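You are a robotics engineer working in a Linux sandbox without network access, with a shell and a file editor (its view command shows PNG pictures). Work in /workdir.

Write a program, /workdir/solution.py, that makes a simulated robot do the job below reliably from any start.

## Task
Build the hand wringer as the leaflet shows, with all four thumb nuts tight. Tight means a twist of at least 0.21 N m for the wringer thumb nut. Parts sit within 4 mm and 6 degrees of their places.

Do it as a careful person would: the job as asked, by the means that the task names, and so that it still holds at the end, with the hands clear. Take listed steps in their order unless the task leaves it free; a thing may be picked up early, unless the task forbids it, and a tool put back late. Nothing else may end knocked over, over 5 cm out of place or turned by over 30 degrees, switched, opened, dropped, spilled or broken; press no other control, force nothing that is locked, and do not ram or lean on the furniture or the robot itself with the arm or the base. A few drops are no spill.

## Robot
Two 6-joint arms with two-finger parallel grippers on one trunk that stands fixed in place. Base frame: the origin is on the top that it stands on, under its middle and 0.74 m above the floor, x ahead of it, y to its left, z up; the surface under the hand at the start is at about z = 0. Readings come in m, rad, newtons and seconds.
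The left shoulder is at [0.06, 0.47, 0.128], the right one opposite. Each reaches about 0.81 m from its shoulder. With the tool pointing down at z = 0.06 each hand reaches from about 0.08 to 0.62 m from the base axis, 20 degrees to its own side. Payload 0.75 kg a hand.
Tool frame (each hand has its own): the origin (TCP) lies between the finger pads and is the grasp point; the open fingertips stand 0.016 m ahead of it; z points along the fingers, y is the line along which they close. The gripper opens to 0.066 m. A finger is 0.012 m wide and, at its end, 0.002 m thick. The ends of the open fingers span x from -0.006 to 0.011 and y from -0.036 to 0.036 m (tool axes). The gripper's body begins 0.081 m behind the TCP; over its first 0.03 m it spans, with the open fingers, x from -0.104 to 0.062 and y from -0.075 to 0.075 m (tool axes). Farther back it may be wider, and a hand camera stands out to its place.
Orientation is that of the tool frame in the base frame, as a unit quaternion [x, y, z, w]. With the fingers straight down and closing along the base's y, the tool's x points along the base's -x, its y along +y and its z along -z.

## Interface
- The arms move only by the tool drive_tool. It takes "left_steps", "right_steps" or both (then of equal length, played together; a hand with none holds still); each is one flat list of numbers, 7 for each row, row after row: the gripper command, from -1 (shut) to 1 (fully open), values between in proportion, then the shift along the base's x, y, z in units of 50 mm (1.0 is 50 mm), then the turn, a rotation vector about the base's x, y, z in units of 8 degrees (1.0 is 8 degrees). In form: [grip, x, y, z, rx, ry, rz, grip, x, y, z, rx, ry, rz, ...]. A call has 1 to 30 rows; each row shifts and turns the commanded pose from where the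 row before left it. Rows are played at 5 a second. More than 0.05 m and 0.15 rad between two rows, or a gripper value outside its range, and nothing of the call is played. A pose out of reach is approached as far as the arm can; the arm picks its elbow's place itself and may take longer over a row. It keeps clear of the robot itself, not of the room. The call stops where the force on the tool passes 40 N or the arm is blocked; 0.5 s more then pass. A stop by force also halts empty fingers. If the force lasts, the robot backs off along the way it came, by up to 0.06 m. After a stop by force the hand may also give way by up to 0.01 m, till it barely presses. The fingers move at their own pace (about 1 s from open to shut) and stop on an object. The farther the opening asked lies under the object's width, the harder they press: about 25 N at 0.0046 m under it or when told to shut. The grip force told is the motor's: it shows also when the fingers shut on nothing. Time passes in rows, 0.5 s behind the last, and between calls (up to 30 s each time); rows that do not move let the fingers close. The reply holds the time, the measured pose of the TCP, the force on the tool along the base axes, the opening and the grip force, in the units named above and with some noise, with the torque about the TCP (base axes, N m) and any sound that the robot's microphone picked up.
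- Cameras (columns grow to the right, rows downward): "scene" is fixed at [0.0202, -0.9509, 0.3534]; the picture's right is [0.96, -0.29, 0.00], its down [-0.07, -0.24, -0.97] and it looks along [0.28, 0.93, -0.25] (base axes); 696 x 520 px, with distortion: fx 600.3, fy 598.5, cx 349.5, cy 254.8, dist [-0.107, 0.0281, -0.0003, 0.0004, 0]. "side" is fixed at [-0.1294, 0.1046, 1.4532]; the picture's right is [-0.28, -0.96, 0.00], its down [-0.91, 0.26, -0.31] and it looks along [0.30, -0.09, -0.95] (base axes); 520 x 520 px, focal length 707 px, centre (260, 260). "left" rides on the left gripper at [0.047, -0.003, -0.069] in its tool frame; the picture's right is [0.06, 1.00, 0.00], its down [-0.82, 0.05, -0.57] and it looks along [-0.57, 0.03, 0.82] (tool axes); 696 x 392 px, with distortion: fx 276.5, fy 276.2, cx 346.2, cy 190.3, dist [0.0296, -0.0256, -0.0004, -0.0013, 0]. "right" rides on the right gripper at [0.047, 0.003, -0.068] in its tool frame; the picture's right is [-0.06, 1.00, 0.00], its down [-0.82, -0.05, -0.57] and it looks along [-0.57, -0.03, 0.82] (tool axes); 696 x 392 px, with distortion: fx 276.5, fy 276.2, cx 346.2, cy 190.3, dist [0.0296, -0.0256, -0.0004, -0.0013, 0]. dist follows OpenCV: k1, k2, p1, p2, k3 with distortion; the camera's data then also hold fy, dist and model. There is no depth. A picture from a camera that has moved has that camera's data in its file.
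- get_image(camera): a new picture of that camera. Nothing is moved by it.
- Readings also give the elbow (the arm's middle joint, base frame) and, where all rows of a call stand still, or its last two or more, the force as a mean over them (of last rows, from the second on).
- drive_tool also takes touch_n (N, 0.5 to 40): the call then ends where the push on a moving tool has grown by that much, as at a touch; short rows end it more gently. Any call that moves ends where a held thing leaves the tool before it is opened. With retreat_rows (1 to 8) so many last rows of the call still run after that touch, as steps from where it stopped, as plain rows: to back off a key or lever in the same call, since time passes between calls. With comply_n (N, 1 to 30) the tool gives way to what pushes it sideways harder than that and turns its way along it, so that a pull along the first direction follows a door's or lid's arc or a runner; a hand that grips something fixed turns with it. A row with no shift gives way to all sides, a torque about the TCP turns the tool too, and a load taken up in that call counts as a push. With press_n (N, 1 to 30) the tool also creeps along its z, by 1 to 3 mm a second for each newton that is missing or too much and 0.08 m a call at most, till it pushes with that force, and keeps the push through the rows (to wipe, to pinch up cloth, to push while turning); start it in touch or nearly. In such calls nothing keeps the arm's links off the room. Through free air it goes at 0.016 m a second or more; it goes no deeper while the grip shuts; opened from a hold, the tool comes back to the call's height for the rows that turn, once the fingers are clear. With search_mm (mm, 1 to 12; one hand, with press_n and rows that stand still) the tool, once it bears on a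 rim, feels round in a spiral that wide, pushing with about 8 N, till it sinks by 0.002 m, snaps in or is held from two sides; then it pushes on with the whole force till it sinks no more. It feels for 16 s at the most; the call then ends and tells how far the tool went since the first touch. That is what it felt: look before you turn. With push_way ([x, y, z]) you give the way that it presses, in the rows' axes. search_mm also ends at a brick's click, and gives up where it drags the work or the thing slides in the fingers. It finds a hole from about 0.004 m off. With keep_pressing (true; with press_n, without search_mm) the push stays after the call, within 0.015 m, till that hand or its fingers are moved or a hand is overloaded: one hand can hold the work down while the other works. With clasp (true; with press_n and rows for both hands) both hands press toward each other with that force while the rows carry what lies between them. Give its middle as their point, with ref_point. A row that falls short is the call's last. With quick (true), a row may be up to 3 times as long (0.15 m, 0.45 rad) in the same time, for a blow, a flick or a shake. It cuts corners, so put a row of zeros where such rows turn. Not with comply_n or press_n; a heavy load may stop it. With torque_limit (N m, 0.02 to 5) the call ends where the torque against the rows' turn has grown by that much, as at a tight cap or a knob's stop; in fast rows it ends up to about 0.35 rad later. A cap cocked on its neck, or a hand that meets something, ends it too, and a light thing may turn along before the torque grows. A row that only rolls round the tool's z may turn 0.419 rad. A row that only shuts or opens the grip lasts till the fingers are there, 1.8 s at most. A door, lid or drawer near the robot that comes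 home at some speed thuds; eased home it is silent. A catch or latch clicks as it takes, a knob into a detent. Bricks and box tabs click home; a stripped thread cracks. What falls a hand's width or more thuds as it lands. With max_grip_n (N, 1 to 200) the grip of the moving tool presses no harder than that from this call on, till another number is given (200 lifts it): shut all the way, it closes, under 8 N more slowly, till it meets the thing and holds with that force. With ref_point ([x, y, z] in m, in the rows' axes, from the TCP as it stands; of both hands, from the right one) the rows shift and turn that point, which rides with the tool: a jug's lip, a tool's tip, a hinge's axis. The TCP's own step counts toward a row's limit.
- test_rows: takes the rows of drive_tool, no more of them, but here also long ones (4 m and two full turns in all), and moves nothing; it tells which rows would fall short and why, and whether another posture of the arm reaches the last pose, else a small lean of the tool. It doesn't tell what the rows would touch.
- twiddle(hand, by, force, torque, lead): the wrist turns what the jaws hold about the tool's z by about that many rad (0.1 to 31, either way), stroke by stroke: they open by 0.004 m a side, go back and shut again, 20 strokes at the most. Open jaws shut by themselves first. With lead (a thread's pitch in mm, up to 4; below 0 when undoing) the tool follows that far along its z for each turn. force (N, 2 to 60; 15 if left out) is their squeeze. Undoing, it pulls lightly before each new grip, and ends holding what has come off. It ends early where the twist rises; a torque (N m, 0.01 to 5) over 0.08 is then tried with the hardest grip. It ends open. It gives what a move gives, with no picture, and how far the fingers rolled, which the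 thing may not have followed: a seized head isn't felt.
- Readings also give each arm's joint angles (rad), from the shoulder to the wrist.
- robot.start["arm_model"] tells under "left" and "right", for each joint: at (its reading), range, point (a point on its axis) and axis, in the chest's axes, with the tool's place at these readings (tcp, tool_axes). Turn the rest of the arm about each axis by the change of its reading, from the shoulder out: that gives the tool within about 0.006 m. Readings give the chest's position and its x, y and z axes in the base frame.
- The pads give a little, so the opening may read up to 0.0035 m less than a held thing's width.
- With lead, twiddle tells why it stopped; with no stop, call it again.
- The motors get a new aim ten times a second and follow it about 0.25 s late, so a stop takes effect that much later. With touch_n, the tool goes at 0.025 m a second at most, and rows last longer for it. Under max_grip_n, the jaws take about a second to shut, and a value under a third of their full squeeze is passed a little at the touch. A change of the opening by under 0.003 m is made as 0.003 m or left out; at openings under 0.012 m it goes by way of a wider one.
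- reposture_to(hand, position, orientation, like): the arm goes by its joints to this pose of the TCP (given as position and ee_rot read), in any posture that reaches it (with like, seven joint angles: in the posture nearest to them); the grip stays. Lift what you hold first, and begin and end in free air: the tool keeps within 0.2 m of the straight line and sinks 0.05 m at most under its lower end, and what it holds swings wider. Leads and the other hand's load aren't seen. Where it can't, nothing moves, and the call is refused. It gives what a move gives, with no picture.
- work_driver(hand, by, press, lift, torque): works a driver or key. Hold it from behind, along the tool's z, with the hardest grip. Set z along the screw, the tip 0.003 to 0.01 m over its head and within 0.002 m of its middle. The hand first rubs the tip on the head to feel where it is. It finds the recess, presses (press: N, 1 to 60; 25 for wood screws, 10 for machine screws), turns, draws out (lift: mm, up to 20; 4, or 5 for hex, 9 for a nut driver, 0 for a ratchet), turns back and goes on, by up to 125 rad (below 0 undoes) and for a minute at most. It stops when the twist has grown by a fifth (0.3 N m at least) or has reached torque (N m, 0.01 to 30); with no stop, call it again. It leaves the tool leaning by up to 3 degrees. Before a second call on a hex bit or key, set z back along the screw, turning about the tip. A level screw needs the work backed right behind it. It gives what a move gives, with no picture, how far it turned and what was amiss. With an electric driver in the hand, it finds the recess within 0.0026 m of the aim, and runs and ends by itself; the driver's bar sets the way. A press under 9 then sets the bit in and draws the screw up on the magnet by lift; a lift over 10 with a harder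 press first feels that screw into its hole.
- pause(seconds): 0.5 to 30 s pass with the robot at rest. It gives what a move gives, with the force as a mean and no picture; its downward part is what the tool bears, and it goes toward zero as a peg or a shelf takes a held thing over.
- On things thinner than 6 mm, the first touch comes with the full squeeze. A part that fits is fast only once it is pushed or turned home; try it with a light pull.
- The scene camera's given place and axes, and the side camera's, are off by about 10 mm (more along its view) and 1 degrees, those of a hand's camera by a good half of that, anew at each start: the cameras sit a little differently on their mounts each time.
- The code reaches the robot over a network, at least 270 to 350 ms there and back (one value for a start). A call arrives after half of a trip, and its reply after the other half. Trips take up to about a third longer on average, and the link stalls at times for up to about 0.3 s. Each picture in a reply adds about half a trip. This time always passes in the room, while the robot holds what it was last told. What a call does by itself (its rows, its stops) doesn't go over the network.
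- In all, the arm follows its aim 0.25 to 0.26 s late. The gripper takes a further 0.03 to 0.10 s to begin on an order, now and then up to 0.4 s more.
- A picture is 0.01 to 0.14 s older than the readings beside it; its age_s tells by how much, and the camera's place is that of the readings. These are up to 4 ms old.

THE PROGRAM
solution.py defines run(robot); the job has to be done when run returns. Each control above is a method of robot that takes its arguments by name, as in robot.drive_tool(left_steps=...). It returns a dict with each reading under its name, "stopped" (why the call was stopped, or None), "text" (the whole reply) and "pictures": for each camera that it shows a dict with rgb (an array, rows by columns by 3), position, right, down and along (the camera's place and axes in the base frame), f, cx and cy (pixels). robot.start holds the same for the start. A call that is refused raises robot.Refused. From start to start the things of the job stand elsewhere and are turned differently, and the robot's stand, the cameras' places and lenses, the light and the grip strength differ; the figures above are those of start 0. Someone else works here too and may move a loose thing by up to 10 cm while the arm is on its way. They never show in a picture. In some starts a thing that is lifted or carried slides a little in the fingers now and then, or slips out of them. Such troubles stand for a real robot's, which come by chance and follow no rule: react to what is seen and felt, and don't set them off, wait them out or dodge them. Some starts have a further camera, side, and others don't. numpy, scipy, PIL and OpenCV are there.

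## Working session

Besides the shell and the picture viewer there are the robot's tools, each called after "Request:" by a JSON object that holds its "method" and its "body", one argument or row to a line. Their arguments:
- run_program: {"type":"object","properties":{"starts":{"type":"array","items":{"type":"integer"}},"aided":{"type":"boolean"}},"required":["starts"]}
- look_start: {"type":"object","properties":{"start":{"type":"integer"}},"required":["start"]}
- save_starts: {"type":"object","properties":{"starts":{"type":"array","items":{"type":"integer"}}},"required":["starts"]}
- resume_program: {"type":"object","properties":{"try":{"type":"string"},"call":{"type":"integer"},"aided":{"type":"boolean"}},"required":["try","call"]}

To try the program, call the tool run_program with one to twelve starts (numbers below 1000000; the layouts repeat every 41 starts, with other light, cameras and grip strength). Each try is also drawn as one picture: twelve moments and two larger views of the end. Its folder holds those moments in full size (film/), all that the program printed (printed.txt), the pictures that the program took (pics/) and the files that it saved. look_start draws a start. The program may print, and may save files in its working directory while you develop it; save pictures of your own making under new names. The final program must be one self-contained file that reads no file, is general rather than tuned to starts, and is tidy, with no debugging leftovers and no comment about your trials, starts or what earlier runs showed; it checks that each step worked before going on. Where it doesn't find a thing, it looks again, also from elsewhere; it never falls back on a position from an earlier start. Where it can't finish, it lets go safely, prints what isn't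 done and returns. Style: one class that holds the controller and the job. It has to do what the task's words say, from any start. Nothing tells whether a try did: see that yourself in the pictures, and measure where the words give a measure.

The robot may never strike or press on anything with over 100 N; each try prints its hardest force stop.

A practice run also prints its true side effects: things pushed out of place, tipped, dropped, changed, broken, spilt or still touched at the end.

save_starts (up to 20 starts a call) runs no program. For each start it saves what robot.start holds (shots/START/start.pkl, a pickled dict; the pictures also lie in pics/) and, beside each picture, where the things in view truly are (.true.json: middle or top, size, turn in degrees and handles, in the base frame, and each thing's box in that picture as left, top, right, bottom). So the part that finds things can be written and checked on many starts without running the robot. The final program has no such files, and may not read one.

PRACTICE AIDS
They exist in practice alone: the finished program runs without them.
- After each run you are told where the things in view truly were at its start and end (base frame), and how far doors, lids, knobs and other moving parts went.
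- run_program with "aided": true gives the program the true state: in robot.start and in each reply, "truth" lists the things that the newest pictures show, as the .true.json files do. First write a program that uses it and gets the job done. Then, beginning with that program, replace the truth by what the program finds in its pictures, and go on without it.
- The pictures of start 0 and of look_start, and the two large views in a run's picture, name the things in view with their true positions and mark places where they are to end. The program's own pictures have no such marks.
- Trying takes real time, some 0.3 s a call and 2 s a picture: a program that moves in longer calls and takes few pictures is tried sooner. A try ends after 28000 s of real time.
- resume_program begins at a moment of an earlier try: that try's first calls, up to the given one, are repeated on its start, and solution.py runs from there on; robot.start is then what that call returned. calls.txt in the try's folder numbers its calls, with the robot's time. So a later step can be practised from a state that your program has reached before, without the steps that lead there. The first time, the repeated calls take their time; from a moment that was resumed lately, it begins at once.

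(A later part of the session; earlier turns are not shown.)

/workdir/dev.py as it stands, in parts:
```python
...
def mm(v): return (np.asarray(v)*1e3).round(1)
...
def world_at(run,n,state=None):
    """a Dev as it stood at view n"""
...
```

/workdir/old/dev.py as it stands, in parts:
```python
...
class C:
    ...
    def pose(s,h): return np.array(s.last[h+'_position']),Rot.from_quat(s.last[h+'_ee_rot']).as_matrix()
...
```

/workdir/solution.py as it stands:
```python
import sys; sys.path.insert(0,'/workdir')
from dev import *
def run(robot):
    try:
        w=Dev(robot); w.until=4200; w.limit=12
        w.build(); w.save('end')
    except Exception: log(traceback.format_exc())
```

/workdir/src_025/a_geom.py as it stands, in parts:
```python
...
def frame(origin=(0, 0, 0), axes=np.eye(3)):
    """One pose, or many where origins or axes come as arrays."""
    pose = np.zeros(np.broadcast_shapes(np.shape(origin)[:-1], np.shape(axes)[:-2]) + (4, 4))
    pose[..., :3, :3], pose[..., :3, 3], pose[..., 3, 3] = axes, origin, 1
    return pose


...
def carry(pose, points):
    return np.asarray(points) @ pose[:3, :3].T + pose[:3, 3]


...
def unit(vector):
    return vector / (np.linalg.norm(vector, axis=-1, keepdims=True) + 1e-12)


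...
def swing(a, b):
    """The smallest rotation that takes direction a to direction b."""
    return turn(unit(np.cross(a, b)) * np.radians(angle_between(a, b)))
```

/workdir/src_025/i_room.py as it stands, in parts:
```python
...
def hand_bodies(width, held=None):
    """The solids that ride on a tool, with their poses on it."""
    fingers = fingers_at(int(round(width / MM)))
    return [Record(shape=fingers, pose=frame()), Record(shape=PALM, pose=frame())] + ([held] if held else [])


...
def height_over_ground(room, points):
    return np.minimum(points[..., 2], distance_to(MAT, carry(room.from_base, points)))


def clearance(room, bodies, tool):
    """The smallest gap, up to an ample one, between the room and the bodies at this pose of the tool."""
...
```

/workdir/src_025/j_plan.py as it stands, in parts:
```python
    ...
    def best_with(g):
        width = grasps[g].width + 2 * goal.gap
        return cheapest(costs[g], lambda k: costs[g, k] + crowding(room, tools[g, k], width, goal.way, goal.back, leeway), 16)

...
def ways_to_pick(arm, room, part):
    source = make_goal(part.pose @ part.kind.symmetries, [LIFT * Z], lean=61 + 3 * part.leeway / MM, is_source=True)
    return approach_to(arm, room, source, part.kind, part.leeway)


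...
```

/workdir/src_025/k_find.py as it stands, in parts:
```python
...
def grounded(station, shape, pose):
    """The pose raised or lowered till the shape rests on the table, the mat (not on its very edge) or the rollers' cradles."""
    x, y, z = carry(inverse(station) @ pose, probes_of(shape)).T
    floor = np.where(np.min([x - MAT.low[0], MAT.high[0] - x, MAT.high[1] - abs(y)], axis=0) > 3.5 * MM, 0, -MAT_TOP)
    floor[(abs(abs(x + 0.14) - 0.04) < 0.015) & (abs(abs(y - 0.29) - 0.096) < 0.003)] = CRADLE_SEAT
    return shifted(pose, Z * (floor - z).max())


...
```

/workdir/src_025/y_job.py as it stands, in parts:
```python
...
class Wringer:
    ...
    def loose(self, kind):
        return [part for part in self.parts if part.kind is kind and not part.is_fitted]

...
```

```bash
cd /workdir && sed -n 431,860p src/y_job.py
```

```text
        """Measures how the part sits in the fingers; gives the view."""
        held, kind, view = arm.held, arm.held.part.kind, self.snap(arm)
        fit = fit_held(view, kind, self.tool(arm), held.pose, [Record(shape=STATION, pose=self.base)])
        if fit.support < (0.25 if kind.is_large else 0.4) or arm.width < 1 * MM:
            raise Setback(f'the {kind.name} is not in the fingers as it should be')
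        held.pose = aligned(kind, inverse(self.tool(arm)) @ fit.pose, held.pose)
        if is_overturned(view, kind, fit.pose):
            held.pose = held.pose @ NUT_OVERTURNED
            raise Setback(f'the {kind.name} is the other way up')
        return view

    def deliver(self, arm, goals):
        """Brings the held part to the nearest goal that its grip allows; tells whether that was its place."""
        room, grasp = self.room(), Record(pose=inverse(arm.held.pose), width=arm.width + 2 * MM)
        best = (np.inf, None, None)
        for moves, goal in enumerate(goals):
            if goal.is_final and arm.held.is_askew:
                continue
            cost, index = make_approach(arm, room, goal, [grasp], 2.5 * MM).best_with(0)
            best = min(best, (cost + RELAY_COST * moves, goal, goal.poses[index]), key=lambda each: each[0])
            if best[0] < RELAY_COST * (moves + 2):
                break
        cost, goal, target = best
        if cost == np.inf:
            raise Setback(f'the {arm.held.part.kind.name} cannot be put anywhere with this grip')
        with self.working_at(self.tool_for(arm, target)):
            (self.seat if goal.is_final else self.put_down)(arm, target, goal.way)
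        return goal.is_final

    def tool_for(self, arm, pose):
        return pose @ inverse(arm.held.pose)

    def let_go(self, arm, way=()):
        """Opens the fingers a little and draws the hand back, or out along a way; the part is noted where it was let go."""
        part, tool = arm.held.part, self.tool(arm)
        part.pose = tool @ arm.held.pose
        self.set_opening(arm, min(arm.width + 2 * PLACE_GAP + 2 * MM, FULL_OPENING), max_grip_n=200)
        arm.held = None
        self.glide(arm, [shifted(tool, offset) for offset in way[::-1]] or backed_off(tool, PLACE_BACK), 8 * MM)
        return part

    def put_down(self, arm, target, way):
        self.travel_to(arm, self.tool_for(arm, shifted(target, way[0])))
        self.check_grip(arm)
        self.settle(arm, self.tool_for(arm, shifted(target, 7 * MM * Z)), 14 * MM * Z, 2 * MM)
        self.bring(arm, shifted(target, -1 * MM * Z), TOUCH_PACE, trust=0)
        self.leave(arm)

    def leave(self, arm):
        """Lets go of a loose part and looks how it lies; it is forgotten if it is not there."""
        part = self.let_go(arm)
        part.pose = grounded(self.station, part.shape, part.pose)
        self.examine(self.look_closely(part, arm) if part.kind.is_large else self.snap(arm), part, 0.015)

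    def base_in(self, view, shape, covers, least_support=0.28):
        """The pose of the wringer's base as a view has it, which allows for what is left of that hand's errors."""
        fit = fit_pose(view, shape, self.base, firmness(2, 0.25), covers, 5)
        if fit.support < least_support:
            self.may_have_shifted = True
            raise Setback('the base of the wringer does not show where it was')
        return fit.pose

    def take_aim(self, arm, hover):
        """Holds the part near a pose, where the camera sees past it; the base's pose as it is seen from there."""
        tool, room, bodies = self.tool_for(arm, hover), self.room(), hand_bodies(arm.width, arm.held)
        poses = [pose for pose in sighting_poses(arm, tool, self.base, self.fitted(), hover[:3, 3] - 0.02 * Z)
                 if readings_for(arm, pose)[1] > 0 and clearance(room, bodies, pose) > 8 * MM]
        self.travel(arm, [readings_for(arm, pose)[0] for pose in poses[:3] + [tool]])
        view = self.check_grip(arm)
        return self.base_in(view, STATION, self.fitted() + placed_on(self.tool(arm), [arm.held]))

    def bring(self, arm, poses, pace=NEAR_PACE, trust=0.5):
        self.glide(arm, self.tool_for(arm, poses), pace, trust)

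    def line_up(self, arm, place, way):
        """Brings the held part just over its place; gives that place as this hand finds it."""
        target = self.take_aim(arm, shifted(place, way[0])) @ inverse(self.base) @ place
        spare = readings_for(arm, self.tool_for(arm, shifted(target, np.r_[way, [0 * Z]])))[1].min()
        if spare < -0.08 or self.has_slid(arm.held, 5 * MM):
            raise Setback(f'the {arm.held.part.kind.name} has shifted too far in the fingers')
        self.travel_to(arm, self.tool_for(arm, shifted(target, way[0])))
        if arm.held.part.kind.ledge:
            self.bring(arm, shifted(target, way))
        self.settle(arm, self.tool_for(arm, shifted(target, way[-1])), 12 * MM * Z)
        return target

    def seat(self, arm, place, way):
        """Lowers the held part into its place, and starts afresh where it catches or does not sit right."""
        part = arm.held.part
        for reach in (3.5 * MM, 5 * MM, 6 * MM):
            target = self.line_up(arm, place, way)
            try:
                is_down = self.tip_in(arm, target, reach) if part.kind.ledge else self.slip_on(arm, target, way[-1][2])
            except Setback:
                if self.is_holding(arm):
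                    self.lift_off(arm, target, way)
                    raise
                is_down = True
            if is_down and self.release(arm, place, way):
                return
            self.lift_off(arm, target, way)
        self.may_have_shifted = True
        raise Setback(f'the {part.kind.name} does not go into its place')

    def lift_off(self, arm, target, way):
        """Takes the held part back out along its way in, without turning it."""
        self.glide(arm, shifted(self.tool(arm), way[::-1] - Z * (self.tool(arm) @ arm.held.pose - target)[2, 3]), 7 * MM)

    def release(self, arm, place, way):
        """Lets go of a part in its place and tells whether it sits right; if not, it is gripped again."""
        held, part, tool, width = arm.held, arm.held.part, self.tool(arm), arm.width
        self.let_go(arm, way)
        part.pose, part.is_fitted, opening = place, True, arm.opening
        if self.is_in_place(arm, part):
            return True
        part.is_fitted = False
        if width > 1 * MM:
            arm.opening = opening
            self.travel_to(arm, shifted(tool, way[0]))
            self.glide(arm, shifted(tool, np.r_[way, [0 * Z]]), 5 * MM, trust=0)
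            self.set_opening(arm, 0, max_grip_n=part.kind.squeeze)
            arm.held = held
            if arm.width > width - 3 * MM:
                return False
            self.let_go(arm, way)
        self.forget(part)
        raise Setback(f'the {part.kind.name} has not stayed in its place')

    def shows_in_place(self, view, part):
        view.pose = self.base @ inverse(self.base_in(view, STATION, self.fitted(), 0)) @ view.pose
        fit = fit_pose(view, part.shape, part.pose, firmness((2, 2, 1.5), 1), [each for each in self.stack() if each is not part], 5)
        is_seen = fit.share > 0.08 and fit.support > (0.33 if part.kind.is_large else 0.46)
        return is_seen and gap_between(fit.pose, part.pose)[0] < 3.8 * MM

    def is_in_place(self, arm, part):
        """Looks whether a part that has been let go sits where it belongs, if need be from a second side."""
        return (not part.kind.is_large and self.shows_in_place(self.snap(arm), part)
                or self.shows_in_place(self.look_closely(part, arm), part))

    def heights(self, arm, pose):
        """How far the corners of the held part lie above where a pose would have them."""
        held, now = arm.held, self.tool(arm) @ arm.held.pose
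        return (carry(now, held.shape.corners) - carry(aligned(held.part.kind, pose, now), held.shape.corners))[:, 2]

    def feel_about(self, arm, pose):
        """Rubs the held part round in a small spiral, so that its bores find the rods."""
        angles = np.arange(1, 25) * np.pi / 4
        spiral = np.c_[np.cos(angles), np.sin(angles), 0 * angles] * np.linspace(1, 3.5, 24)[:, None] * MM
        self.follow(arm, readings_for(arm, shifted(self.tool_for(arm, pose), np.r_[spiral, [0 * Z]]))[0], trust=0)

    def tip_in(self, arm, target, reach):
        """Gets a part between the pedestals: one end first, which is slid home against its side, then the other."""
        def ways(side):
            steps = [(1, 7, 3), (1, 0, 3), (-1, -0.5, 3), (-0.85, -5, 0), (0, -7, 0)]
            return self.tool_for(arm, np.array([nudged(target, np.r_[0, side * y * reach, ledge + z * MM, np.radians(side * slant), 0, 0])
                                                for y, z, slant in steps]))

        room, bodies, ledge = self.room(), hand_bodies(arm.width), arm.held.part.kind.ledge
        self.glide(arm, max(ways(1), ways(-1), key=lambda tools: min(clearance(room, bodies, each) for each in tools)), 2 * MM, trust=0)
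        for level in np.linspace(ledge - 7 * MM, -1.5 * MM, int(ledge / 0.03) + 2)[1:]:
            self.bring(arm, shifted(target, level * Z), 5 * MM, trust=0)
            self.check_grip(arm)
            if self.heights(arm, shifted(target, max(level, 0) * Z)).max() > 5.5 * MM + ledge / 12:
                return False
            if level > 0:
                self.settle(arm, self.tool_for(arm, shifted(target, 7 * MM * Z)), 9 * MM * Z, 1 * MM)
        return True

    def sinks_to(self, arm, pose, pace, slack=6.5 * MM):
        """Lowers the held part to a pose; tells whether the hand has followed, if need be after feeling about."""
        self.bring(arm, pose, pace, trust=0)
        if self.heights(arm, pose).mean() > 5.5 * MM and not arm.held.part.kind.squash:
            self.feel_about(arm, pose)
        return self.heights(arm, pose).mean() < slack

    def goes_along(self, arm, pose, slack):
        """The same, and whether the part has then gone along with the hand."""
        if not self.sinks_to(arm, pose, TOUCH_PACE, slack - 0.5 * MM):
            return False
        self.check_grip(arm)
        return self.heights(arm, pose).max() < slack and not self.has_slid(arm.held, 5 * MM)

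    def enter(self, arm, over):
        """Gets the rods under the held part into its bores, if need be by trying a little to each side; gives how deep.

        A soft part may slide in the fingers when it catches, so it has to go along till the rod is right through it."""
        stages = np.array([(16, 7), (23, 8), (33, 10)] if arm.held.part.kind.squash else [(16, 7)]) * MM
        for offset in AIM_OFFSETS:
            if offset.any():
                self.lift_off(arm, over, np.array([4 * MM * Z]))
                self.check_grip(arm)
                if self.has_slid(arm.held, 5 * MM):
                    break
                self.settle(arm, self.tool_for(arm, shifted(over, offset)), 8 * MM * Z)
            if all(self.goes_along(arm, shifted(over, offset - depth * Z), slack) for depth, slack in stages):
                return stages[-1, 0]
        return 0

    def slip_on(self, arm, target, height):
        """Lowers the held part over the rods in stages and presses it down; tells whether it may be let go.

        A bearing block keeps to the outer side of its play, so as to pass the roller's shoulder.
        A soft part that binds on its rod slides the rest of the way once it is no longer squeezed."""
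        kind, depth = arm.held.part.kind, self.enter(arm, shifted(target, height * Z))
        if not depth:
            return False
        outward = 1.3 * MM * Y * np.sign((target - self.base)[1, 3]) * (kind is TALL_BLOCK or kind is SHORT_BLOCK)
        levels = np.linspace(height - depth, (0 if kind.squash else -3) * MM, int(height / 0.026) + 2)[1:]
        is_down = all(self.sinks_to(arm, shifted(target, outward + level * Z), 5 * MM) for level in levels)
        if kind.squash or not is_down:
            return bool(kind.squash)
        self.check_grip(arm)
        return self.heights(arm, target).mean() < 4 * MM

    def transfer(self, parts, goals):
        """Moves one of some parts toward a goal; tells whether it is then in its place."""
        plan = self.choose(parts, goals)
        if plan.cost == np.inf:
            raise OutOfReach(f'no hand can get at a {parts[0].kind.name}')
        with self.working_at(plan.part.pose @ plan.grasp):
            self.pick(plan)
        return self.deliver(plan.arm, goals)

    def advance(self, parts, goals):
        """The same, or else something that makes it possible next time."""
        try:
            return self.transfer(parts, goals)
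        except OutOfReach as setback:
            self.note(setback)
            self.make_room_for(min(parts, key=lambda part: part.leeway))

    def places_aside(self, part):
        """The goals for a part that is in the way: poses on the open mat from which it can get to its place."""
        return Replay(islice(self.goals_for(part.kind, part.kind.places[-1]), 1, None))

    def make_room_for(self, part):
        """Looks again at a part that no hand can get at; moves a neighbour away, or else allows tighter grasps."""
        if self.examine(self.look_closely(part), part, 0.02):
            gaps = [(distance_to(each.shape, carry(inverse(each.pose) @ part.pose, part.shape.corners)).min(), index)
                    for index, each in enumerate(self.parts) if not each.is_fitted and each is not part]
            neighbours = [self.parts[index] for gap, index in sorted(gaps) if gap < 0.07]
            part.leeway = min(part.leeway + 1.5 * MM, 4.5 * MM)
            for each in neighbours:
                if self.picking_cost(each) < np.inf:
                    return self.transfer([each], self.places_aside(each))

    def picking_cost(self, part, *extra):
        return min(picking_cost(arm, self.room(*extra), part) for arm in self.arms)

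    def clear_the_wheel(self):
        """Moves away those parts that could not be got at or lifted once the drive roller's wheel hangs over them."""
        wheel = Record(shape=DRIVE_ROLLER.shape, pose=self.base @ DRIVE_ROLLER.places[0])
        for _ in range(6):
            self.attempt(self.survey, LEAFLET_ORDER)
            near = [part for part in self.parts if gap_between(part.pose, shifted(wheel.pose, -0.13 * Y))[0] < 0.13]
            shut_in = [part for part in near if not part.is_fitted
                       and (is_under([wheel], self.station, part) or self.picking_cost(part, wheel) > 1.8)]
            if not shut_in:
                return
            part = min(shut_in, key=self.picking_cost)
            self.attempt(self.advance, [part], self.places_aside(part))

    def install(self, kind, place):
        """Gets a part of this kind into a place, by way of the mat where one move will not do."""
        def step(tries):
            if not self.loose(kind) or tries % 5 == 4:
                self.survey([kind])
            if not self.loose(kind):
                raise Setback(f'there is no {kind.name} to be seen')
            return self.advance(self.loose(kind), Replay(self.goals_for(kind, place)))

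        if not any(self.attempt(step, tries) for tries in range(16)):
            raise Setback(f'the {kind.name} could not be fitted')

    def attempt(self, action, *arguments):
        """Does something; after a setback the hands are freed and it gives None."""
        try:
            self.recover()
            return action(*arguments)
        except (Setback, ArithmeticError, ValueError) as setback:
            self.note(setback)

    def note(self, setback):
        print(setback)

    def recover(self):
        """Frees the hands after a setback: what one still holds is put back, and what it has lost is looked for afresh."""
        for arm in self.arms:
            if arm.held:
                if not self.is_holding(arm):
                    self.forget(self.let_go(arm))
                    continue
                way = [shifted(arm.held.taken_at, 1 * MM * Z)]
                if gap_between(self.tool(arm), way[0])[0] > LIFT:
                    way = [*arm.held.way_up[::-1], *way]
                    self.travel_to(arm, way[0])
                self.glide(arm, way, 5 * MM, trust=0)
                self.leave(arm)
        if self.may_have_shifted and self.base is not None:
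            self.may_have_shifted = False
            self.locate_base()

    # ------------------------------------------------------------ the thumb nuts

    @contextmanager
    def fingers_round(self, nut, level):
        """Keeps open fingers round a nut as if it were at a level; gives the arm and the joint angles of its stroke."""
        arm = self.arms[int(nut.pose[1, 3] < self.base[1, 3])]
        tools = turning_stroke(arm, make_room(self.things(nut), self.station), frame((*nut.pose[:2, 3], MAT_TOP + level * MM)))
        if len(tools) < 3:
            raise Setback('there is no room to turn a thumb nut')
        self.make_way_for(arm)
        arm.opening = NUT_OPENING
        self.travel_to(arm, shifted(tools[len(tools) // 2], LIFT * Z))
        tools = self.base_in(self.snap(arm), *self.built()) @ inverse(self.base) @ tools
        self.follow(arm, readings_for(arm, shifted(tools[len(tools) // 2::-1], LIFT * Z))[0])
        self.settle(arm, shifted(tools[0], 22 * MM * Z), 12 * MM * Z, 1 * MM)
        try:
            self.glide(arm, tools[0], 4 * MM, trust=0)
            yield arm, readings_for(arm, tools)[0]
        except Setback:
            self.may_have_shifted = True
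            raise
        finally:
            self.set_opening(arm, NUT_OPENING)
            self.glide(arm, shifted(self.tool(arm), LIFT * Z))

    def wind(self, arm, stroke, torque, slowness=1):
        """Turns a nut through one stroke and goes back with open fingers, unless the twist grows to a torque; tells if it did."""
        path = np.concatenate([np.linspace(a, b, slowness + 1)[1:] for a, b in zip(stroke, stroke[1:])])
        start = true_tool(arm, stroke[0])
        if (start - self.tool(arm))[2, 3] > 1.5 * MM:
            self.glide(arm, start, trust=0)
        try:
            self.follow(arm, path, trust=0, opening=0, torque_limit=torque, max_grip_n=200)
            is_stopped = False
        except Twisted:
            self.follow(arm, [stroke[np.linalg.norm(stroke - arm.joints, axis=1).argmin()]], trust=0)
            is_stopped = True
        if not 23 * MM < arm.width < 30 * MM:
            raise Setback('the fingers did not close on a thumb nut as they should')
        if not is_stopped:
            raised = readings_for(arm, shifted(true_tool(arm, stroke[::-1]), 4 * MM * Z))[0]
            self.follow(arm, [*raised, stroke[0]], opening=NUT_OPENING)
            if gap_between(self.tool(arm), start)[0] > 6 * MM:
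                raise Setback('the fingers have strayed from a thumb nut')
        return is_stopped

    def spin_down(self, nut):
        """Runs a nut most of its way down with the fingertips, which pass over the yoke's bar and so have long strokes."""
        with self.fingers_round(nut, NUT_ABOVE_BAR) as (arm, stroke):
            while nut.turned < FREE_RUN and not self.wind(arm, stroke, SNUG_TORQUE):
                nut.turned += STROKE_STEP * (len(stroke) - 1)

    def tighten(self, nut):
        """Turns a nut with a deep grip till the twist stops the hand. It is tight if that comes at once at the next visit.

        That visit begins with a firmer pull, in which weak fingers slip."""
        with self.fingers_round(nut, NUT_TIGHT) as (arm, stroke):
            count = int(LAST_RUN / (STROKE_STEP * (len(stroke) - 1)))
            pulls = [(stroke[:8], FIRM_TORQUE, 2), (stroke[:8], TIGHT_TORQUE, 2)] * nut.is_snug + [(stroke, SNUG_TORQUE)] * count
            stopped_in = next((index for index, pull in enumerate(pulls) if self.wind(arm, *pull)), np.inf)
        nut.pose = frame((*nut.pose[:2, 3], MAT_TOP + NUT_TIGHT * MM))
        if nut.is_snug and stopped_in < 2:
            nut.is_tight = self.is_in_place(arm, nut)
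            self.may_have_shifted |= not nut.is_tight
        nut.is_snug = True

    def tighten_nuts(self):
        """Runs all four nuts down, then goes round them till each has shown that it is tight."""
        nuts = [part for part in self.fitted() if part.kind is NUT]
        for nut in nuts:
            nut.turned, nut.is_snug = 0, False
            for _ in range(2):
                if nut.turned < FREE_RUN / 2:
                    self.attempt(self.spin_down, nut)
        for _ in range(5):
            nuts.reverse()
            for nut in nuts:
                if not nut.is_tight:
                    self.attempt(self.tighten, nut)

    # ------------------------------------------------------------ the whole job

    def assemble(self):
        """Puts all parts into their places, in the leaflet's order."""
        for _ in range(3):
            if self.station is None:
                self.attempt(self.calibrate_hands)
        if self.station is None:
            raise Setback('the hands could not find their bearings')
        self.attempt(self.survey, LEAFLET_ORDER)
        for kind in LEAFLET_ORDER:
            if kind is DRIVE_ROLLER:
                self.clear_the_wheel()
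            for place in kind.places:
                self.install(kind, place)

    def stand_clear(self, arm):
        self.travel(arm, [arm.home])
        return True

    def report(self):
        undone = [f'{kind.name}: {len(kind.places) - count} not fitted' for kind in LEAFLET_ORDER
                  if (count := sum(part.kind is kind for part in self.fitted())) < len(kind.places)]
        if (count := sum(part.is_tight for part in self.parts)) < len(NUT.places):
            undone.append(f'{NUT.name}: {len(NUT.places) - count} not shown to be tight')
        print('Not done: ' + '; '.join(undone) if undone else 'The wringer is built and its four thumb nuts are tight.')

    def build(self):
        try:
            self.assemble()
            self.tighten_nuts()
        except Setback as setback:
            self.note(setback)
        for arm in sorted(self.arms, key=lambda each: -abs(each.joints - each.home)[:3].max()):
            any(self.attempt(self.stand_clear, arm) for _ in range(3))
        self.report()


def run(robot):
    Wringer(robot).build()
```

```bash
cd /workdir && cat src/i_room.py && python /tmp/n6.py; rm -f log.txt fits.pkl
```

```text
# ---------------------------------------------------------------- keeping clear of things

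AMPLE = 15 * MM


def probes_of(shape):
    if not hasattr(shape, 'probes'):
        shape.probes = surface_points(shape, min(max(1.3 * shape.spacing, 4 * MM), 16 * MM)).astype(np.float32)
    return shape.probes


def make_room(things, station, shunned=()):
    """What a hand must not touch: points on all the things, and the table with its mat; and tool poses better avoided."""
    points = [carry(each.pose, probes_of(each.shape)) for each in things]
    return Record(points=np.concatenate(points).astype(np.float32), from_base=inverse(station), shunned=shunned)


def hand_bodies(width, held=None):
    """The solids that ride on a tool, with their poses on it."""
    fingers = fingers_at(int(round(width / MM)))
    return [Record(shape=fingers, pose=frame()), Record(shape=PALM, pose=frame())] + ([held] if held else [])


def placed_on(tool, bodies):
    return [Record(shape=body.shape, pose=tool @ body.pose) for body in bodies]


def arm_bodies(arm, joints):
    """The forearm, the hand and what it holds, where they are at these joint angles."""
    links = linkage(arm, true_joints(arm, joints, arm.errors))
    forearm = Record(shape=FOREARM, pose=frame(links.wrist, swing(Z, links.wrist - links.elbow)))
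    return [forearm] + placed_on(links.tool, hand_bodies(arm.width, arm.held))


def height_over_ground(room, points):
    return np.minimum(points[..., 2], distance_to(MAT, carry(room.from_base, points)))


def clearance(room, bodies, tool):
    """The smallest gap, up to an ample one, between the room and the bodies at this pose of the tool."""
    least = AMPLE
    for body in bodies:
        pose, shape = tool @ body.pose, body.shape
        points = carry(inverse(pose).astype(np.float32), room.points)
        for axis in (2, 0, 1):
            points = points[abs(2 * points[:, axis] - shape.low[axis] - shape.high[axis])
                            < shape.high[axis] - shape.low[axis] + 2 * least]
        if len(points):
            least = min(least, distance_to(shape, points).min())
        least = min(least, height_over_ground(room, carry(pose, shape.corners)).min())
    return least


def line_between(start, end, spacing):
    """Poses along a straight way, the start left out; a turn counts as its arc at 0.15 m."""
    step = step_between(start, end)
    count = max(1, int(np.ceil(max(np.linalg.norm(step[:3]), 0.15 * np.linalg.norm(step[3:])) / spacing)))
    return np.array([nudged(start, step * (k + 1) / count) for k in range(count)])


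def joint_line(arm, start, end, spacing):
    """Joint angles along a straight way in joint space, the start left out, with about this spacing of the tool."""
    tools = linkage(arm, np.linspace(start, end, 9)).tool
    steps = step_between(tools[:-1], tools[1:])
    longest = max(np.linalg.norm(steps[:, :3], axis=1).max(), 0.25 * np.linalg.norm(steps[:, 3:], axis=1).max())
    return np.linspace(start, end, max(1, int(np.ceil(8 * longest / spacing))) + 1)[1:]


def find_route(room, arm, bodies, start, goal, margin):
    """Corners in joint space of a free way to the goal, lifting the hand as little as needed; None if there is none."""
    ends = true_tool(arm, np.array([start, goal]))
    gaps = np.array([clearance(room, bodies, each) for each in ends])

    @cache
    def is_free(a, b):
        for tool in true_tool(arm, joint_line(arm, np.array(a), np.array(b), 14 * MM)):
            away = np.linalg.norm(ends[:, :3, 3] - tool[:3, 3], axis=1)
            if clearance(room, bodies, tool) < min(margin, *(gaps + 0.2 * np.maximum(away - 0.03, 0))) - 1.5 * MM:
                return False
        return True

    def lifted(joints, by):
        return np.clip(joints + by * np.array([0, -1, 0, 0, 1, 0]), arm.limits[:, 0] + 0.1, arm.limits[:, 1] - 0.1)

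    def ways_out(joints, tool):
        straight = readings_for(arm, np.array([shifted(tool, 0.04 * Z), backed_off(tool, 0.05), shifted(tool, 0.09 * Z)]))[0]
        straight = [each for each in straight if abs(each - joints).max() < 0.8]
        return [joints, lifted(joints, 0.12), *straight, *(lifted(joints, by) for by in (0.25, 0.42, 0.6))]

    pairs = product(enumerate(ways_out(start, ends[0])), enumerate(ways_out(goal, ends[1])))
    detours = [(a[1], b[1]) for a, b in sorted(pairs, key=lambda pair: pair[0][0] + pair[1][0])]
    scatter = np.random.default_rng(0).normal(0, (0.15, 0.1, 0.15, 0.1, 0.1, 0.1), (40, 2, 6))
    detours += [(lifted(start + a, 0.3), lifted(goal + b, 0.3)) for a, b in scatter]
    for first, second in detours:
        corners = [tuple(each) for each in (start, first, second, goal)]
        between = [each for each in corners[1:3] if each not in corners[::3]]
        if all(joints_for(arm, linkage(arm, each).tool)[1] > -0.05 for each in between):
            if all(corners[k] == corners[k + 1] or is_free(corners[k], corners[k + 1]) for k in (0, 2, 1)):
                return [np.array(b) for a, b in zip(corners, corners[1:]) if a != b]
    return None


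[273.3   4.   17.6] [-0.5  -0.86  0.11] tilt 83.56594965595693
[('yoke', array([522., 299.,  19.])), ('thumb nut', array([183.,  32.,  13.])), ('thumb nut', array([ 273., -256.,   16.])), ('thumb nut', array([ 488., -211.,   16.])), ('thumb nut', array([ 389., -292.,   17.])), ('rubber buffer', array([273.,   4.,  18.]))]
0 0 [('left', inf), ('right', inf)]
0 1 [('left', np.float64(3.85)), ('right', np.float64(3.71))]
0 2 [('left', np.float64(3.91)), ('right', np.float64(3.83))]
0 3 [('left', np.float64(4.28)), ('right', np.float64(4.2))]
1 0 [('left', inf), ('right', inf)]
1 1 [('left', np.float64(3.73)), ('right', np.float64(3.67))]
1 2 [('left', np.float64(3.8)), ('right', np.float64(3.79))]
1 3 [('left', np.float64(4.16)), ('right', np.float64(4.15))]
[234. -57.] [0. 0. 1.] 0.55; [234. -57.] [-1.  0.  0.] 3.01; [234. -57.] [-0.87 -0.5   0.  ] 3.02; [234. -57.] [-0.5  -0.87  0.  ] 3.01; [234. -57.] [-0. -1.  0.] 3.72; [234. -57.] [ 0.87 -0.5   0.  ] 3.0; [275.  93.] [0. 0. 1.] 0.69; [275.  93.] [-1.  0.  0.] 3.03; [275.  93.] [-0.87 -0.5   0.  ] 3.04; [275.  93.] [-0.5  -0.87  0.  ] 3.03; [275.  93.] [-0. -1.  0.] 3.06; [275.  93.] [ 0.87 -0.5   0.  ] 3.05; [ 273. -147.] [0. 0. 1.] 0.55; [ 273. -147.] [-0.5  -0.87  0.  ] 3.03; [ 273. -147.] [-0. -1.  0.] 3.07; [ 273. -147.] [ 0.5  -0.87  0.  ] 3.51; [ 273. -147.] [ 0.87 -0.5   0.  ] 2.98; [314. -58.] [0. 0. 1.] 0.63; [314. -58.] [-1.  0.  0.] 3.09; [314. -58.] [-0.5  -0.87  0.  ] 3.09; [314. -58.] [-0. -1.  0.] 3.16; [314. -58.] [ 0.87 -0.5   0.  ] 3.08; [235. 123.] [0. 0. 1.] 0.82; [235. 123.] [-1.  0.  0.] 3.04; [235. 123.] [-0.87 -0.5   0.  ] 3.05; [235. 123.] [-0.5  -0.87  0.  ] 3.04; [235. 123.] [-0. -1.  0.] 3.1; [235. 123.] [ 0.87 -0.5   0.  ] 3.04; 
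left [(-38, np.float64(0.1), 1.7), (-45, np.float64(0.1), 1.3)]
 pick [(-60, np.float64(0.5), 1.2), (60, np.float64(0.3), 0.7), (60, np.float64(0.5), 0.4), (-75, np.float64(0.3), 0.7), (-75, np.float64(0.5), 0.5), (75, np.float64(0.1), 0.8), (75, np.float64(0.3), 0.4), (75, np.float64(0.5), 0.2), (-90, np.float64(0.1), 0.4), (-90, np.float64(0.3), 0.2), (-90, np.float64(0.5), 0.2)]
right [(0, np.float64(0.1), 0.4), (-7, np.float64(0.1), 0.3), (7, np.float64(0.1), 0.4), (-15, np.float64(0.1), 0.3), (15, np.float64(0.1), 0.5), (-23, np.float64(0.1), 0.4), (23, np.float64(0.1), 1.1), (-30, np.float64(0.1), 0.5), (30, np.float64(0.1), 3.7), (-38, np.float64(0.1), 0.8), (38, np.float64(0.1), 4.5), (-45, np.float64(0.1), 1.0), (45, np.float64(0.1), 4.9)]
 pick [(-60, np.float64(0.5), 1.3), (60, np.float64(0.3), 1.3), (60, np.float64(0.5), 1.0), (-75, np.float64(0.3), 0.7), (-75, np.float64(0.5), 0.4), (75, np.float64(0.1), 2.0), (75, np.float64(0.3), 1.6), (75, np.float64(0.5), 1.4), (-90, np.float64(0.1), 0.4), (-90, np.float64(0.3), 0.2), (-90, np.float64(0.5), 0.2)]
```

```bash
cd /workdir && cat dev.py | head -120
```

```text
"""dev helpers used from a throw-away solution.py"""
import vis
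from vis import *
import time,os,copy,traceback
NAME={k.name:k for k in LEAFLET_ORDER}; NAME['wringer yoke']=YOKE; NAME['wringer thumb nut']=NUT
def log(*a): print(*a,file=open('log.txt','a'))
def mm(v): return (np.asarray(v)*1e3).round(1)
def st6(a,b):
    e=step_between(a,b); return '%s %s'%(mm(e[:3]),np.degrees(e[3:]).round(1))
def loadall(f):
    f=open(f,'rb'); M=[]
    while True:
        try: M.append(pickle.load(f))
        except EOFError: return M
def mark(view,label,name,pose): pickle.dump((view.n,label,name,pose),open('fits.pkl','ab'))
_fh=vis.fit_held
def _fit_held(view,kind,tool,held,*a):
    f=_fh(view,kind,tool,held,*a); d=st6(held,aligned(kind,inverse(tool)@f.pose,held)) if gap_between(held,inverse(tool)@f.pose)[0]>5e-5 else 'same'
    log('  grip v%d%s %.2f share %.2f'%(view.n,view.arm.hand[0],f.support,f.share),d,tru(view,kind,f.pose))
    mark(view,'held %.2f'%f.support,kind.name,view.pose0@inverse(view.pose)@f.pose); return f
def tru(view,kind,P):
    T=[t for t in view.truth or [] if NAME.get(t['name']) is kind]
    if not T: return ''
    c=carry(P,(kind.shape.low+kind.shape.high)/2); t=min(T,key=lambda t:np.linalg.norm(np.array(t['centre'])-c)); return 'T%s t%d'%(mm(np.array(t['centre'])-c),t['tilt'])
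vis.fit_held=_fit_held
class Dev(Wringer):
    n=0; calls=0; mats=None
    def read(self,reply):
        self.last=reply; return super().read(reply) if 'left_position' in reply else reply
    def follow(self,arm,path,trust=.5,**o):
        un=arm.is_unsure
        super().follow(arm,path,trust,**o)
        e=step_between(linkage(arm,path[-1]).tool,arm.read)
        log('     %s t=%.0f #%d n%d err'%(arm.hand[0],self.last['t'],self.calls,len(path)),mm(e[:3]),mm(arm.joints-path[-1]),np.array(self.last[arm.hand+'_force']),'w%.1f'%(arm.width*1e3),'U'*un)
    def drive(self,arm,rows,**o):
        r=super().drive(arm,rows,**o); self.calls+=1
        if r.get('t',0)>self.until: raise RuntimeError('time up')
        t=r.get('text',''); extra=[l for l in t.split('\n') if l.strip() and 'joints allow a turn' not in l and 'head pan' not in l and not l.startswith(('stops so far','t:','left_','right_','chest','stopped'))]
        if r['stopped'] or extra: log('  !! #%d'%self.calls,r['stopped'],extra)
        return r
    def set_opening(self,arm,opening,**o):
        super().set_opening(arm,opening,**o); log('     %s open %.1f -> w%.1f f%.1f'%(arm.hand[0],opening*1e3,arm.width*1e3,self.last[arm.hand+'_finger_force']))
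    def snap(self,arm):
        r=self.robot.get_image(camera=arm.hand); self.truth=r.get('truth'); pic=r['pictures'][arm.hand]
        view=make_view(pic); view.arm,view.stated,view.reading,view.width=arm,view.pose,arm.read,arm.width; self.located(view)
        self.n+=1; self.calls+=1; view.n=self.n; log('     view',self.n,'crept',mm(true_tool(arm,view.joints)[:3,3]-self.tool(arm)[:3,3])); arm.joints=view.joints; self.view=view; view.pose0=view.pose; view.truth=self.truth
        pic=dict(pic); pic['rgb']=cv2.imencode('.jpg',pic['rgb'],[1,97,cv2.IMWRITE_JPEG_SAMPLING_FACTOR,cv2.IMWRITE_JPEG_SAMPLING_FACTOR_444])[1]
        pickle.dump(dict(pic=pic,hand=arm.hand,joints=view.joints,width=arm.width,pose=view.pose,tool=true_tool(arm,view.joints),truth=self.truth,station=self.station,mat=arm.mat,n=self.n,
              parts=[(p.kind.name,p.pose,p.is_fitted) for p in self.parts],held=arm.held and (arm.held.part.kind.name,arm.held.pose)),open('view%03d.pkl'%self.n,'wb'))
        return view
    def examine(self,view,part,reach):
        b=part.pose; ok=super().examine(view,part,reach)
        if reach or not ok or gap_between(b,part.pose)[0]>.004:
            f=rated(view,part.kind,fit_pose(view,part.shape,part.pose,firmness(.01,.01),covers_of(view,self.things(part),part.pose,radius_of(part.shape)),2))
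            log('  examine v%d'%view.n,part.kind.name,ok,'%.2f'%f.rating,st6(b,part.pose)); mark(view,'exam %.2f %s'%(f.rating,ok),part.kind.name,part.pose)
        return ok
    def confirm(self,view,part):
        b=part.pose; ok=super().confirm(view,part)
        f=fit_pose(view,part.shape,part.pose,firmness(.01,.01),covers_of(view,self.things(part),part.pose,radius_of(part.shape)),2)
        log('  confirm v%d'%view.n,part.kind.name,ok,'%.2f'%f.support,st6(b,part.pose)); mark(view,'conf %.2f %s'%(f.support,ok),part.kind.name,part.pose); return ok
    def collect(self,views,kind):
        n=len(self.parts); super().collect(views,kind)
        for p in self.parts[n:]: log(' found',p.kind.name,mm(p.pose[:3,3]),'up',p.pose[2,:3].round(2))
    def choose(self,parts,goals):
        t=time.process_time(); p=super().choose(parts,goals)
        if p.cost<np.inf: T=p.part.pose@p.grasp; log(' plan',p.part.kind.name,p.arm.hand,'cost %.2f'%p.cost,mm(p.part.pose[:3,3]),'up',p.part.pose[2,:3].round(2),'lean %.0f'%angle_between(T[:3,2],-Z),'w%.0f'%(p.width*1e3),'cpu %.1f'%(time.process_time()-t))
        return p
    def is_in_place(self,arm,part):
        ok=super().is_in_place(arm,part); v=self.view
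        f=fit_pose(v,part.shape,part.pose,firmness((2,2,1.5),1),[Record(shape=STATION,pose=self.base)]+[e for e in self.fitted() if e is not part],5)
        log('  inplace v%d'%v.n,ok,'%.2f share %.2f'%(f.support,f.share),st6(part.pose,f.pose),tru(v,part.kind,part.pose)); mark(v,'inplace %.2f'%f.support,part.kind.name,v.pose0@inverse(v.pose)@f.pose)
        if not ok: log('NOTE notinplace')
        return ok
    def calibrate_hands(self): super().calibrate_hands(); log(' bias',*[mm(a.bias) for a in self.arms]); self.save('cal')
    def locate_base(self):
        b=self.base; super().locate_base(); log('NOTE base',st6(b,self.base).replace(' ',''))
    def make_room_for(self,part): log('NOTE makeroom',part.kind.name); super().make_room_for(part)
    def places_aside(self,part): log('NOTE aside',part.kind.name.split()[0]); return super().places_aside(part)
    def take_aim(self,arm,hover):
        s=super().take_aim(arm,hover); T=self.tool_for(arm,hover)
        log('  aim v%d'%self.n,st6(hover,s@inverse(self.base)@hover),'lean %.0f'%angle_between(T[:3,2],-Z),'off',mm(self.tool(arm)[:3,3]-T[:3,3])); mark(self.view,'aim','station',s); return s
    def entry(self,f,arm,target,h,*a):
        log('  entry',st6(shifted(target,h*Z),self.tool(arm)@arm.held.pose))
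        ok=f(arm,target,*a); log('  lowered',ok,st6(target,self.tool(arm)@arm.held.pose)); return ok
    def slip_on(self,arm,target,height): return self.entry(super().slip_on,arm,target,height,height)
    def tip_in(self,arm,target,reach): return self.entry(super().tip_in,arm,target,arm.held.part.kind.way_in[-1][2],reach)
    def feel_about(self,arm,pose):
        b=st6(pose,self.tool(arm)@arm.held.pose); super().feel_about(arm,pose); log('  FEEL',b,'->',st6(pose,self.tool(arm)@arm.held.pose))
    def put_down(self,arm,target,way):
        log('  relay to',mm(target[:3,3]),'up',target[2,:3].round(2),'lean %.0f'%angle_between(self.tool_for(arm,target)[:3,2],-Z)); super().put_down(arm,target,way)
    def enter(self,arm,over):
        self.pecks=self.calls; ok=super().enter(arm,over); log('  entered',bool(ok),st6(shifted(over,-(ok or 16*MM)*Z),self.tool(arm)@arm.held.pose),'calls',self.calls-self.pecks); return ok
    def wind(self,arm,stroke,torque,slowness=1):
        r=super().wind(arm,stroke,torque,slowness); a=(heading(linkage(arm,stroke[0]).tool[:3,1])-heading(arm.read[:3,1])+20)%360-20
        log('  WIND n%d lim %.2f'%(len(stroke),torque),r,'ang %.0f f%.0f'%(a,self.last[arm.hand+'_finger_force']),self.last[arm.hand+'_torque']); return r
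    def nut_truth(self,tag,nut):
        log('NOTE',tag); T=[t for t in self.truth or [] if NAME.get(t['name']) in (NUT,YOKE)]
        log('  NT',tag,'t %.0f'%self.last['t'],mm(nut.pose[:3,3]),[(tuple(mm(t['centre']).round().astype(int).tolist()),t.get('yaw')) for t in T])
    def spin_down(self,nut): self.setbacks=0; self.save('spin'); super().spin_down(nut); self.nut_truth('spun',nut)
    def tighten(self,nut): self.setbacks=0; super().tighten(nut); self.nut_truth('tight' if nut.is_tight else 'snug',nut)
    setbacks=0; limit=7; until=9999
    def note(self,e):
        log(' SETBACK',e); self.setbacks+=1
        if not isinstance(e,Setback): log(traceback.format_exc())
        if self.setbacks>=self.limit: raise RuntimeError('too many setbacks')
    def save(self,tag):
        d=dict(calls=self.calls,n=self.n,station=self.station,base=self.base,last_seen=self.last_seen,
               parts=[{**vars(p),'kind':p.kind.name,'shape':None} for p in self.parts],
               arms=[{**vars(a),'held':a.held and ([p is a.held.part for p in self.parts].index(True),a.held.pose,a.held.taken_at)} for a in self.arms])
        pickle.dump(d,open('state_%s.pkl'%tag,'wb')); log('STATE',tag,'call',self.calls,'t %.0f'%self.last.get('t',0),'cpu %.0f'%time.process_time())
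    def install(self,kind,place):
        self.save('%s%d'%(kind.name.split()[0],sum(p.kind is kind and p.is_fitted for p in self.parts))); self.setbacks=0; super().install(kind,place)
def load_state(f,robot=None):
    d=pickle.load(open(f,'rb')); w=Dev.__new__(Dev); w.robot=robot; w.station=d['station']; w.base=d.get('base',w.station); w.last_seen=d['last_seen']; w.n=d['n']; w.calls=d['calls']; w.may_have_shifted=False; w.shunned=[]; w.misses=Counter(); w.last={}
    w.parts=[Record(**{**p,'kind':NAME[p['kind']],'shape':NAME[p['kind']].shape,'leeway':p.get('leeway',0),'is_tight':False}) for p in d['parts']]
    w.arms=[Record(**a) for a in d['arms']]
    for a in w.arms:
        a.bias=getattr(a,'bias',np.zeros(3))
        if a.held: p=w.parts[a.held[0]]; a.held=Record(part=p,shape=p.shape,pose=a.held[1],taken_at=a.held[2])
    return w
```

```bash
cd /workdir && cat > /tmp/n7.py <<'EOF'
import sys; sys.path.insert(0,'/workdir')
from dev import *
w,A,v=world_at('025_71',127)
p=w.loose(BUFFER)[0]
room=w.room()
p.pose=grounded(w.station,p.shape,frame(p.pose[:3,3],swing(p.pose[:3,2],unit(p.pose[:3,2]*(1,1,0)))@p.pose[:3,:3]))
print(mm(p.pose[:3,3]))
for a in w.arms:
    pk=ways_to_pick(a,room,p)
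    for k,G in enumerate(BUFFER.grasps):
        pitch=round(np.degrees(np.arctan2(G.pose[0,2],-G.pose[2,2])))
        if abs(abs(pitch)-45)<1 and pk.costs[k].min()<99:
            j=pk.costs[k].argmin(); T=p.pose@BUFFER.symmetries[j]@G.pose
            print(a.hand,pitch,round(G.cost,1),round(pk.costs[k].min(),2),pk.best_with(k)[0],[mm(clearance(room,[b],T)) for b in hand_bodies(30*MM)],[mm(height_over_ground(room,carry(T,b.shape.corners)).min()) for b in hand_bodies(30*MM)])
EOF
python /tmp/n7.py; rm -f log.txt fits.pkl
```

```text
[273.3   4.   17.8]
left -45 0.3 0.78 inf [np.float64(1.7), np.float64(4.5)] [np.float64(1.7), np.float64(15.1)]
left -45 0.5 1.63 inf [np.float64(1.3), np.float64(7.7)] [np.float64(1.3), np.float64(22.2)]
left -45 0.5 0.78 inf [np.float64(3.1), np.float64(6.3)] [np.float64(3.1), np.float64(16.5)]
left 45 0.3 0.78 inf [np.float64(1.7), np.float64(4.5)] [np.float64(1.7), np.float64(15.1)]
left 45 0.5 0.78 inf [np.float64(3.1), np.float64(6.3)] [np.float64(3.1), np.float64(16.5)]
left 45 0.5 1.63 inf [np.float64(1.3), np.float64(7.7)] [np.float64(1.3), np.float64(22.2)]
```

```bash
cd /workdir && for d in runs/02[0-5]_*; do [ -f $d/log.txt ] && awk -v d=$(basename $d) '/ plan rubber/{split($0,a,"up"); if (match($0,/up \[[^]]*\]/)) {u=substr($0,RSTART+4,RLENGTH-5); n=split(u,b," "); z=b[n]; if (z<0.7 && z>-0.7) {p=1; print d,$0} else p=0}} /relay to/{if(p)print "     ",$0} /SETBACK/{if(p)print "     ",$0} /^STATE/{p=0}' $d/log.txt; done | cut -c1-150 | grep -v 025_start71 | head -50
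```

```text
020_start11  plan rubber buffer right cost 3.13 [ 166.8 -162.9    8.7] up [ 1. -0.  0.] lean 45 w18 cpu 0.4
020_start12  plan rubber buffer right cost 6.85 [ 539.1 -324.4    8.6] up [ 1. -0.  0.] lean 0 w18 cpu 1.7
        relay to [ 237.2 -208.1   17.8] up [ 1.  0. -0.] lean 1
020_start12  plan rubber buffer right cost 3.11 [ 236.9 -208.8   17.7] up [ 1. -0. -0.] lean 45 w18 cpu 0.6
       SETBACK the rubber buffer is not in the fingers as it should be
020_start12  plan rubber buffer right cost 3.02 [ 236.6 -204.9   18.5] up [1.   0.01 0.03] lean 43 w18 cpu 0.6
        relay to [235.5   1.9  18.8] up [0. 0. 1.] lean 58
020_start24  plan rubber buffer right cost 3.29 [ 201.9 -324.    17.5] up [0.69 0.72 0.  ] lean 45 w18 cpu 0.1
       SETBACK the rubber buffer is not in the fingers as it should be
020_start24  plan rubber buffer right cost 2.98 [ 207.9 -317.7   18.6] up [ 0.69  0.72 -0.06] lean 42 w18 cpu 0.3
020_start24  plan rubber buffer right cost 6.17 [ 529.8 -368.2   17.7] up [ 1.  0. -0.] lean 0 w18 cpu 2.1
       SETBACK the fingers did not close on the rubber buffer as they should
       SETBACK the right arm was stopped: stopped in row 2 (right hand): the held thing left the tool; the commanded pose is now the measured one
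020_start24  plan rubber buffer right cost 7.02 [ 530.  -369.8   17.8] up [ 1. -0. -0.] lean 15 w18 cpu 2.7
       SETBACK the fingers did not close on the rubber buffer as they should
       SETBACK the right arm was stopped: stopped in row 2 (right hand): the held thing left the tool; the commanded pose is now the measured one
020_start24  plan rubber buffer right cost 7.00 [ 529.7 -369.4   17.8] up [ 1. -0. -0.] lean 0 w18 cpu 2.1
        relay to [276.1 -93.6  17.8] up [1. 0. 0.] lean 3
020_start24  plan rubber buffer left cost 5.11 [275.5 -94.1  17.7] up [ 1. -0.  0.] lean 45 w18 cpu 3.0
       SETBACK the rubber buffer lies otherwise than it seemed
020_start24  plan rubber buffer right cost 6.44 [276.6 -92.9  15.7] up [ 1. -0. -0.] lean 0 w18 cpu 1.7
        relay to [236.4  -3.4  17.8] up [1. 0. 0.] lean 4
020_start24  plan rubber buffer left cost 3.06 [235.5  -3.4  17.8] up [ 1.    0.   -0.06] lean 42 w18 cpu 0.2
020_start26  plan rubber buffer left cost 3.11 [348.5 -88.9  17.9] up [-0.86  0.5  -0.  ] lean 45 w18 cpu 1.3
       SETBACK the rubber buffer is not in the fingers as it should be
020_start26  plan rubber buffer left cost 3.17 [346.9 -88.1  18.4] up [-0.87  0.5  -0.  ] lean 45 w18 cpu 1.1
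       SETBACK the left arm was stopped: stopped in row 5 (left hand): the held thing left the tool; the commanded pose is now the measured one
020_start26  plan rubber buffer left cost 3.04 [326.8 -75.5  19. ] up [-0.87  0.49 -0.07] lean 41 w18 cpu 1.5
020_start26  plan rubber buffer right cost 2.77 [ 356.6 -450.9    9.7] up [ 0.99 -0.   -0.14] lean 37 w18 cpu 0.7
       SETBACK the rubber buffer is not in the fingers as it should be
020_start26  plan rubber buffer right cost 2.86 [ 431.1 -453.7   10.5] up [ 1.   -0.   -0.09] lean 40 w18 cpu 0.8
020_start26  plan rubber buffer right cost 2.75 [ 357.1 -447.5   10.5] up [ 0.99  0.01 -0.14] lean 37 w18 cpu 0.4
020_start27  plan rubber buffer right cost 3.03 [ 449.9 -419.9   18.4] up [0.26 0.97 0.  ] lean 45 w18 cpu 0.4
       SETBACK the rubber buffer is not in the fingers as it should be
020_start30  plan rubber buffer right cost 6.22 [ 538.3 -356.3    8.9] up [-0.96 -0.27 -0.  ] lean 1 w18 cpu 1.8
        relay to [234.  -87.4  17.8] up [-0.97 -0.26 -0.  ] lean 2
020_start30  plan rubber buffer left cost 3.23 [234.6 -86.3  17.7] up [-0.97 -0.26 -0.  ] lean 45 w18 cpu 0.2
021_start21  plan rubber buffer right cost 3.21 [ 175.3 -408.6    8.8] up [1. 0. 0.] lean 45 w18 cpu 0.1
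       SETBACK the rubber buffer lies otherwise than it seemed
021_start21  plan rubber buffer right cost 3.47 [ 175.8 -404.6    8.6] up [1. 0. 0.] lean 45 w18 cpu 0.2
021_start31  plan rubber buffer right cost 3.54 [ 505.2 -450.5    8. ] up [ 1.   -0.   -0.01] lean 44 w18 cpu 0.1
       SETBACK the rubber buffer lies otherwise than it seemed
021_start31  plan rubber buffer right cost 3.30 [ 504.1 -450.7    9.4] up [ 0.99 -0.    0.1 ] lean 39 w18 cpu 0.1
       SETBACK the rubber buffer lies otherwise than it seemed
021_start31  plan rubber buffer right cost 3.48 [ 505.1 -456.9    8.4] up [ 1.   -0.   -0.06] lean 42 w18 cpu 0.2
       SETBACK the rubber buffer has not stayed in its place
       SETBACK there is no rubber buffer to be seen
       SETBACK there is no rubber buffer to be seen
       SETBACK there is no rubber buffer to be seen
       SETBACK there is no rubber buffer to be seen
```

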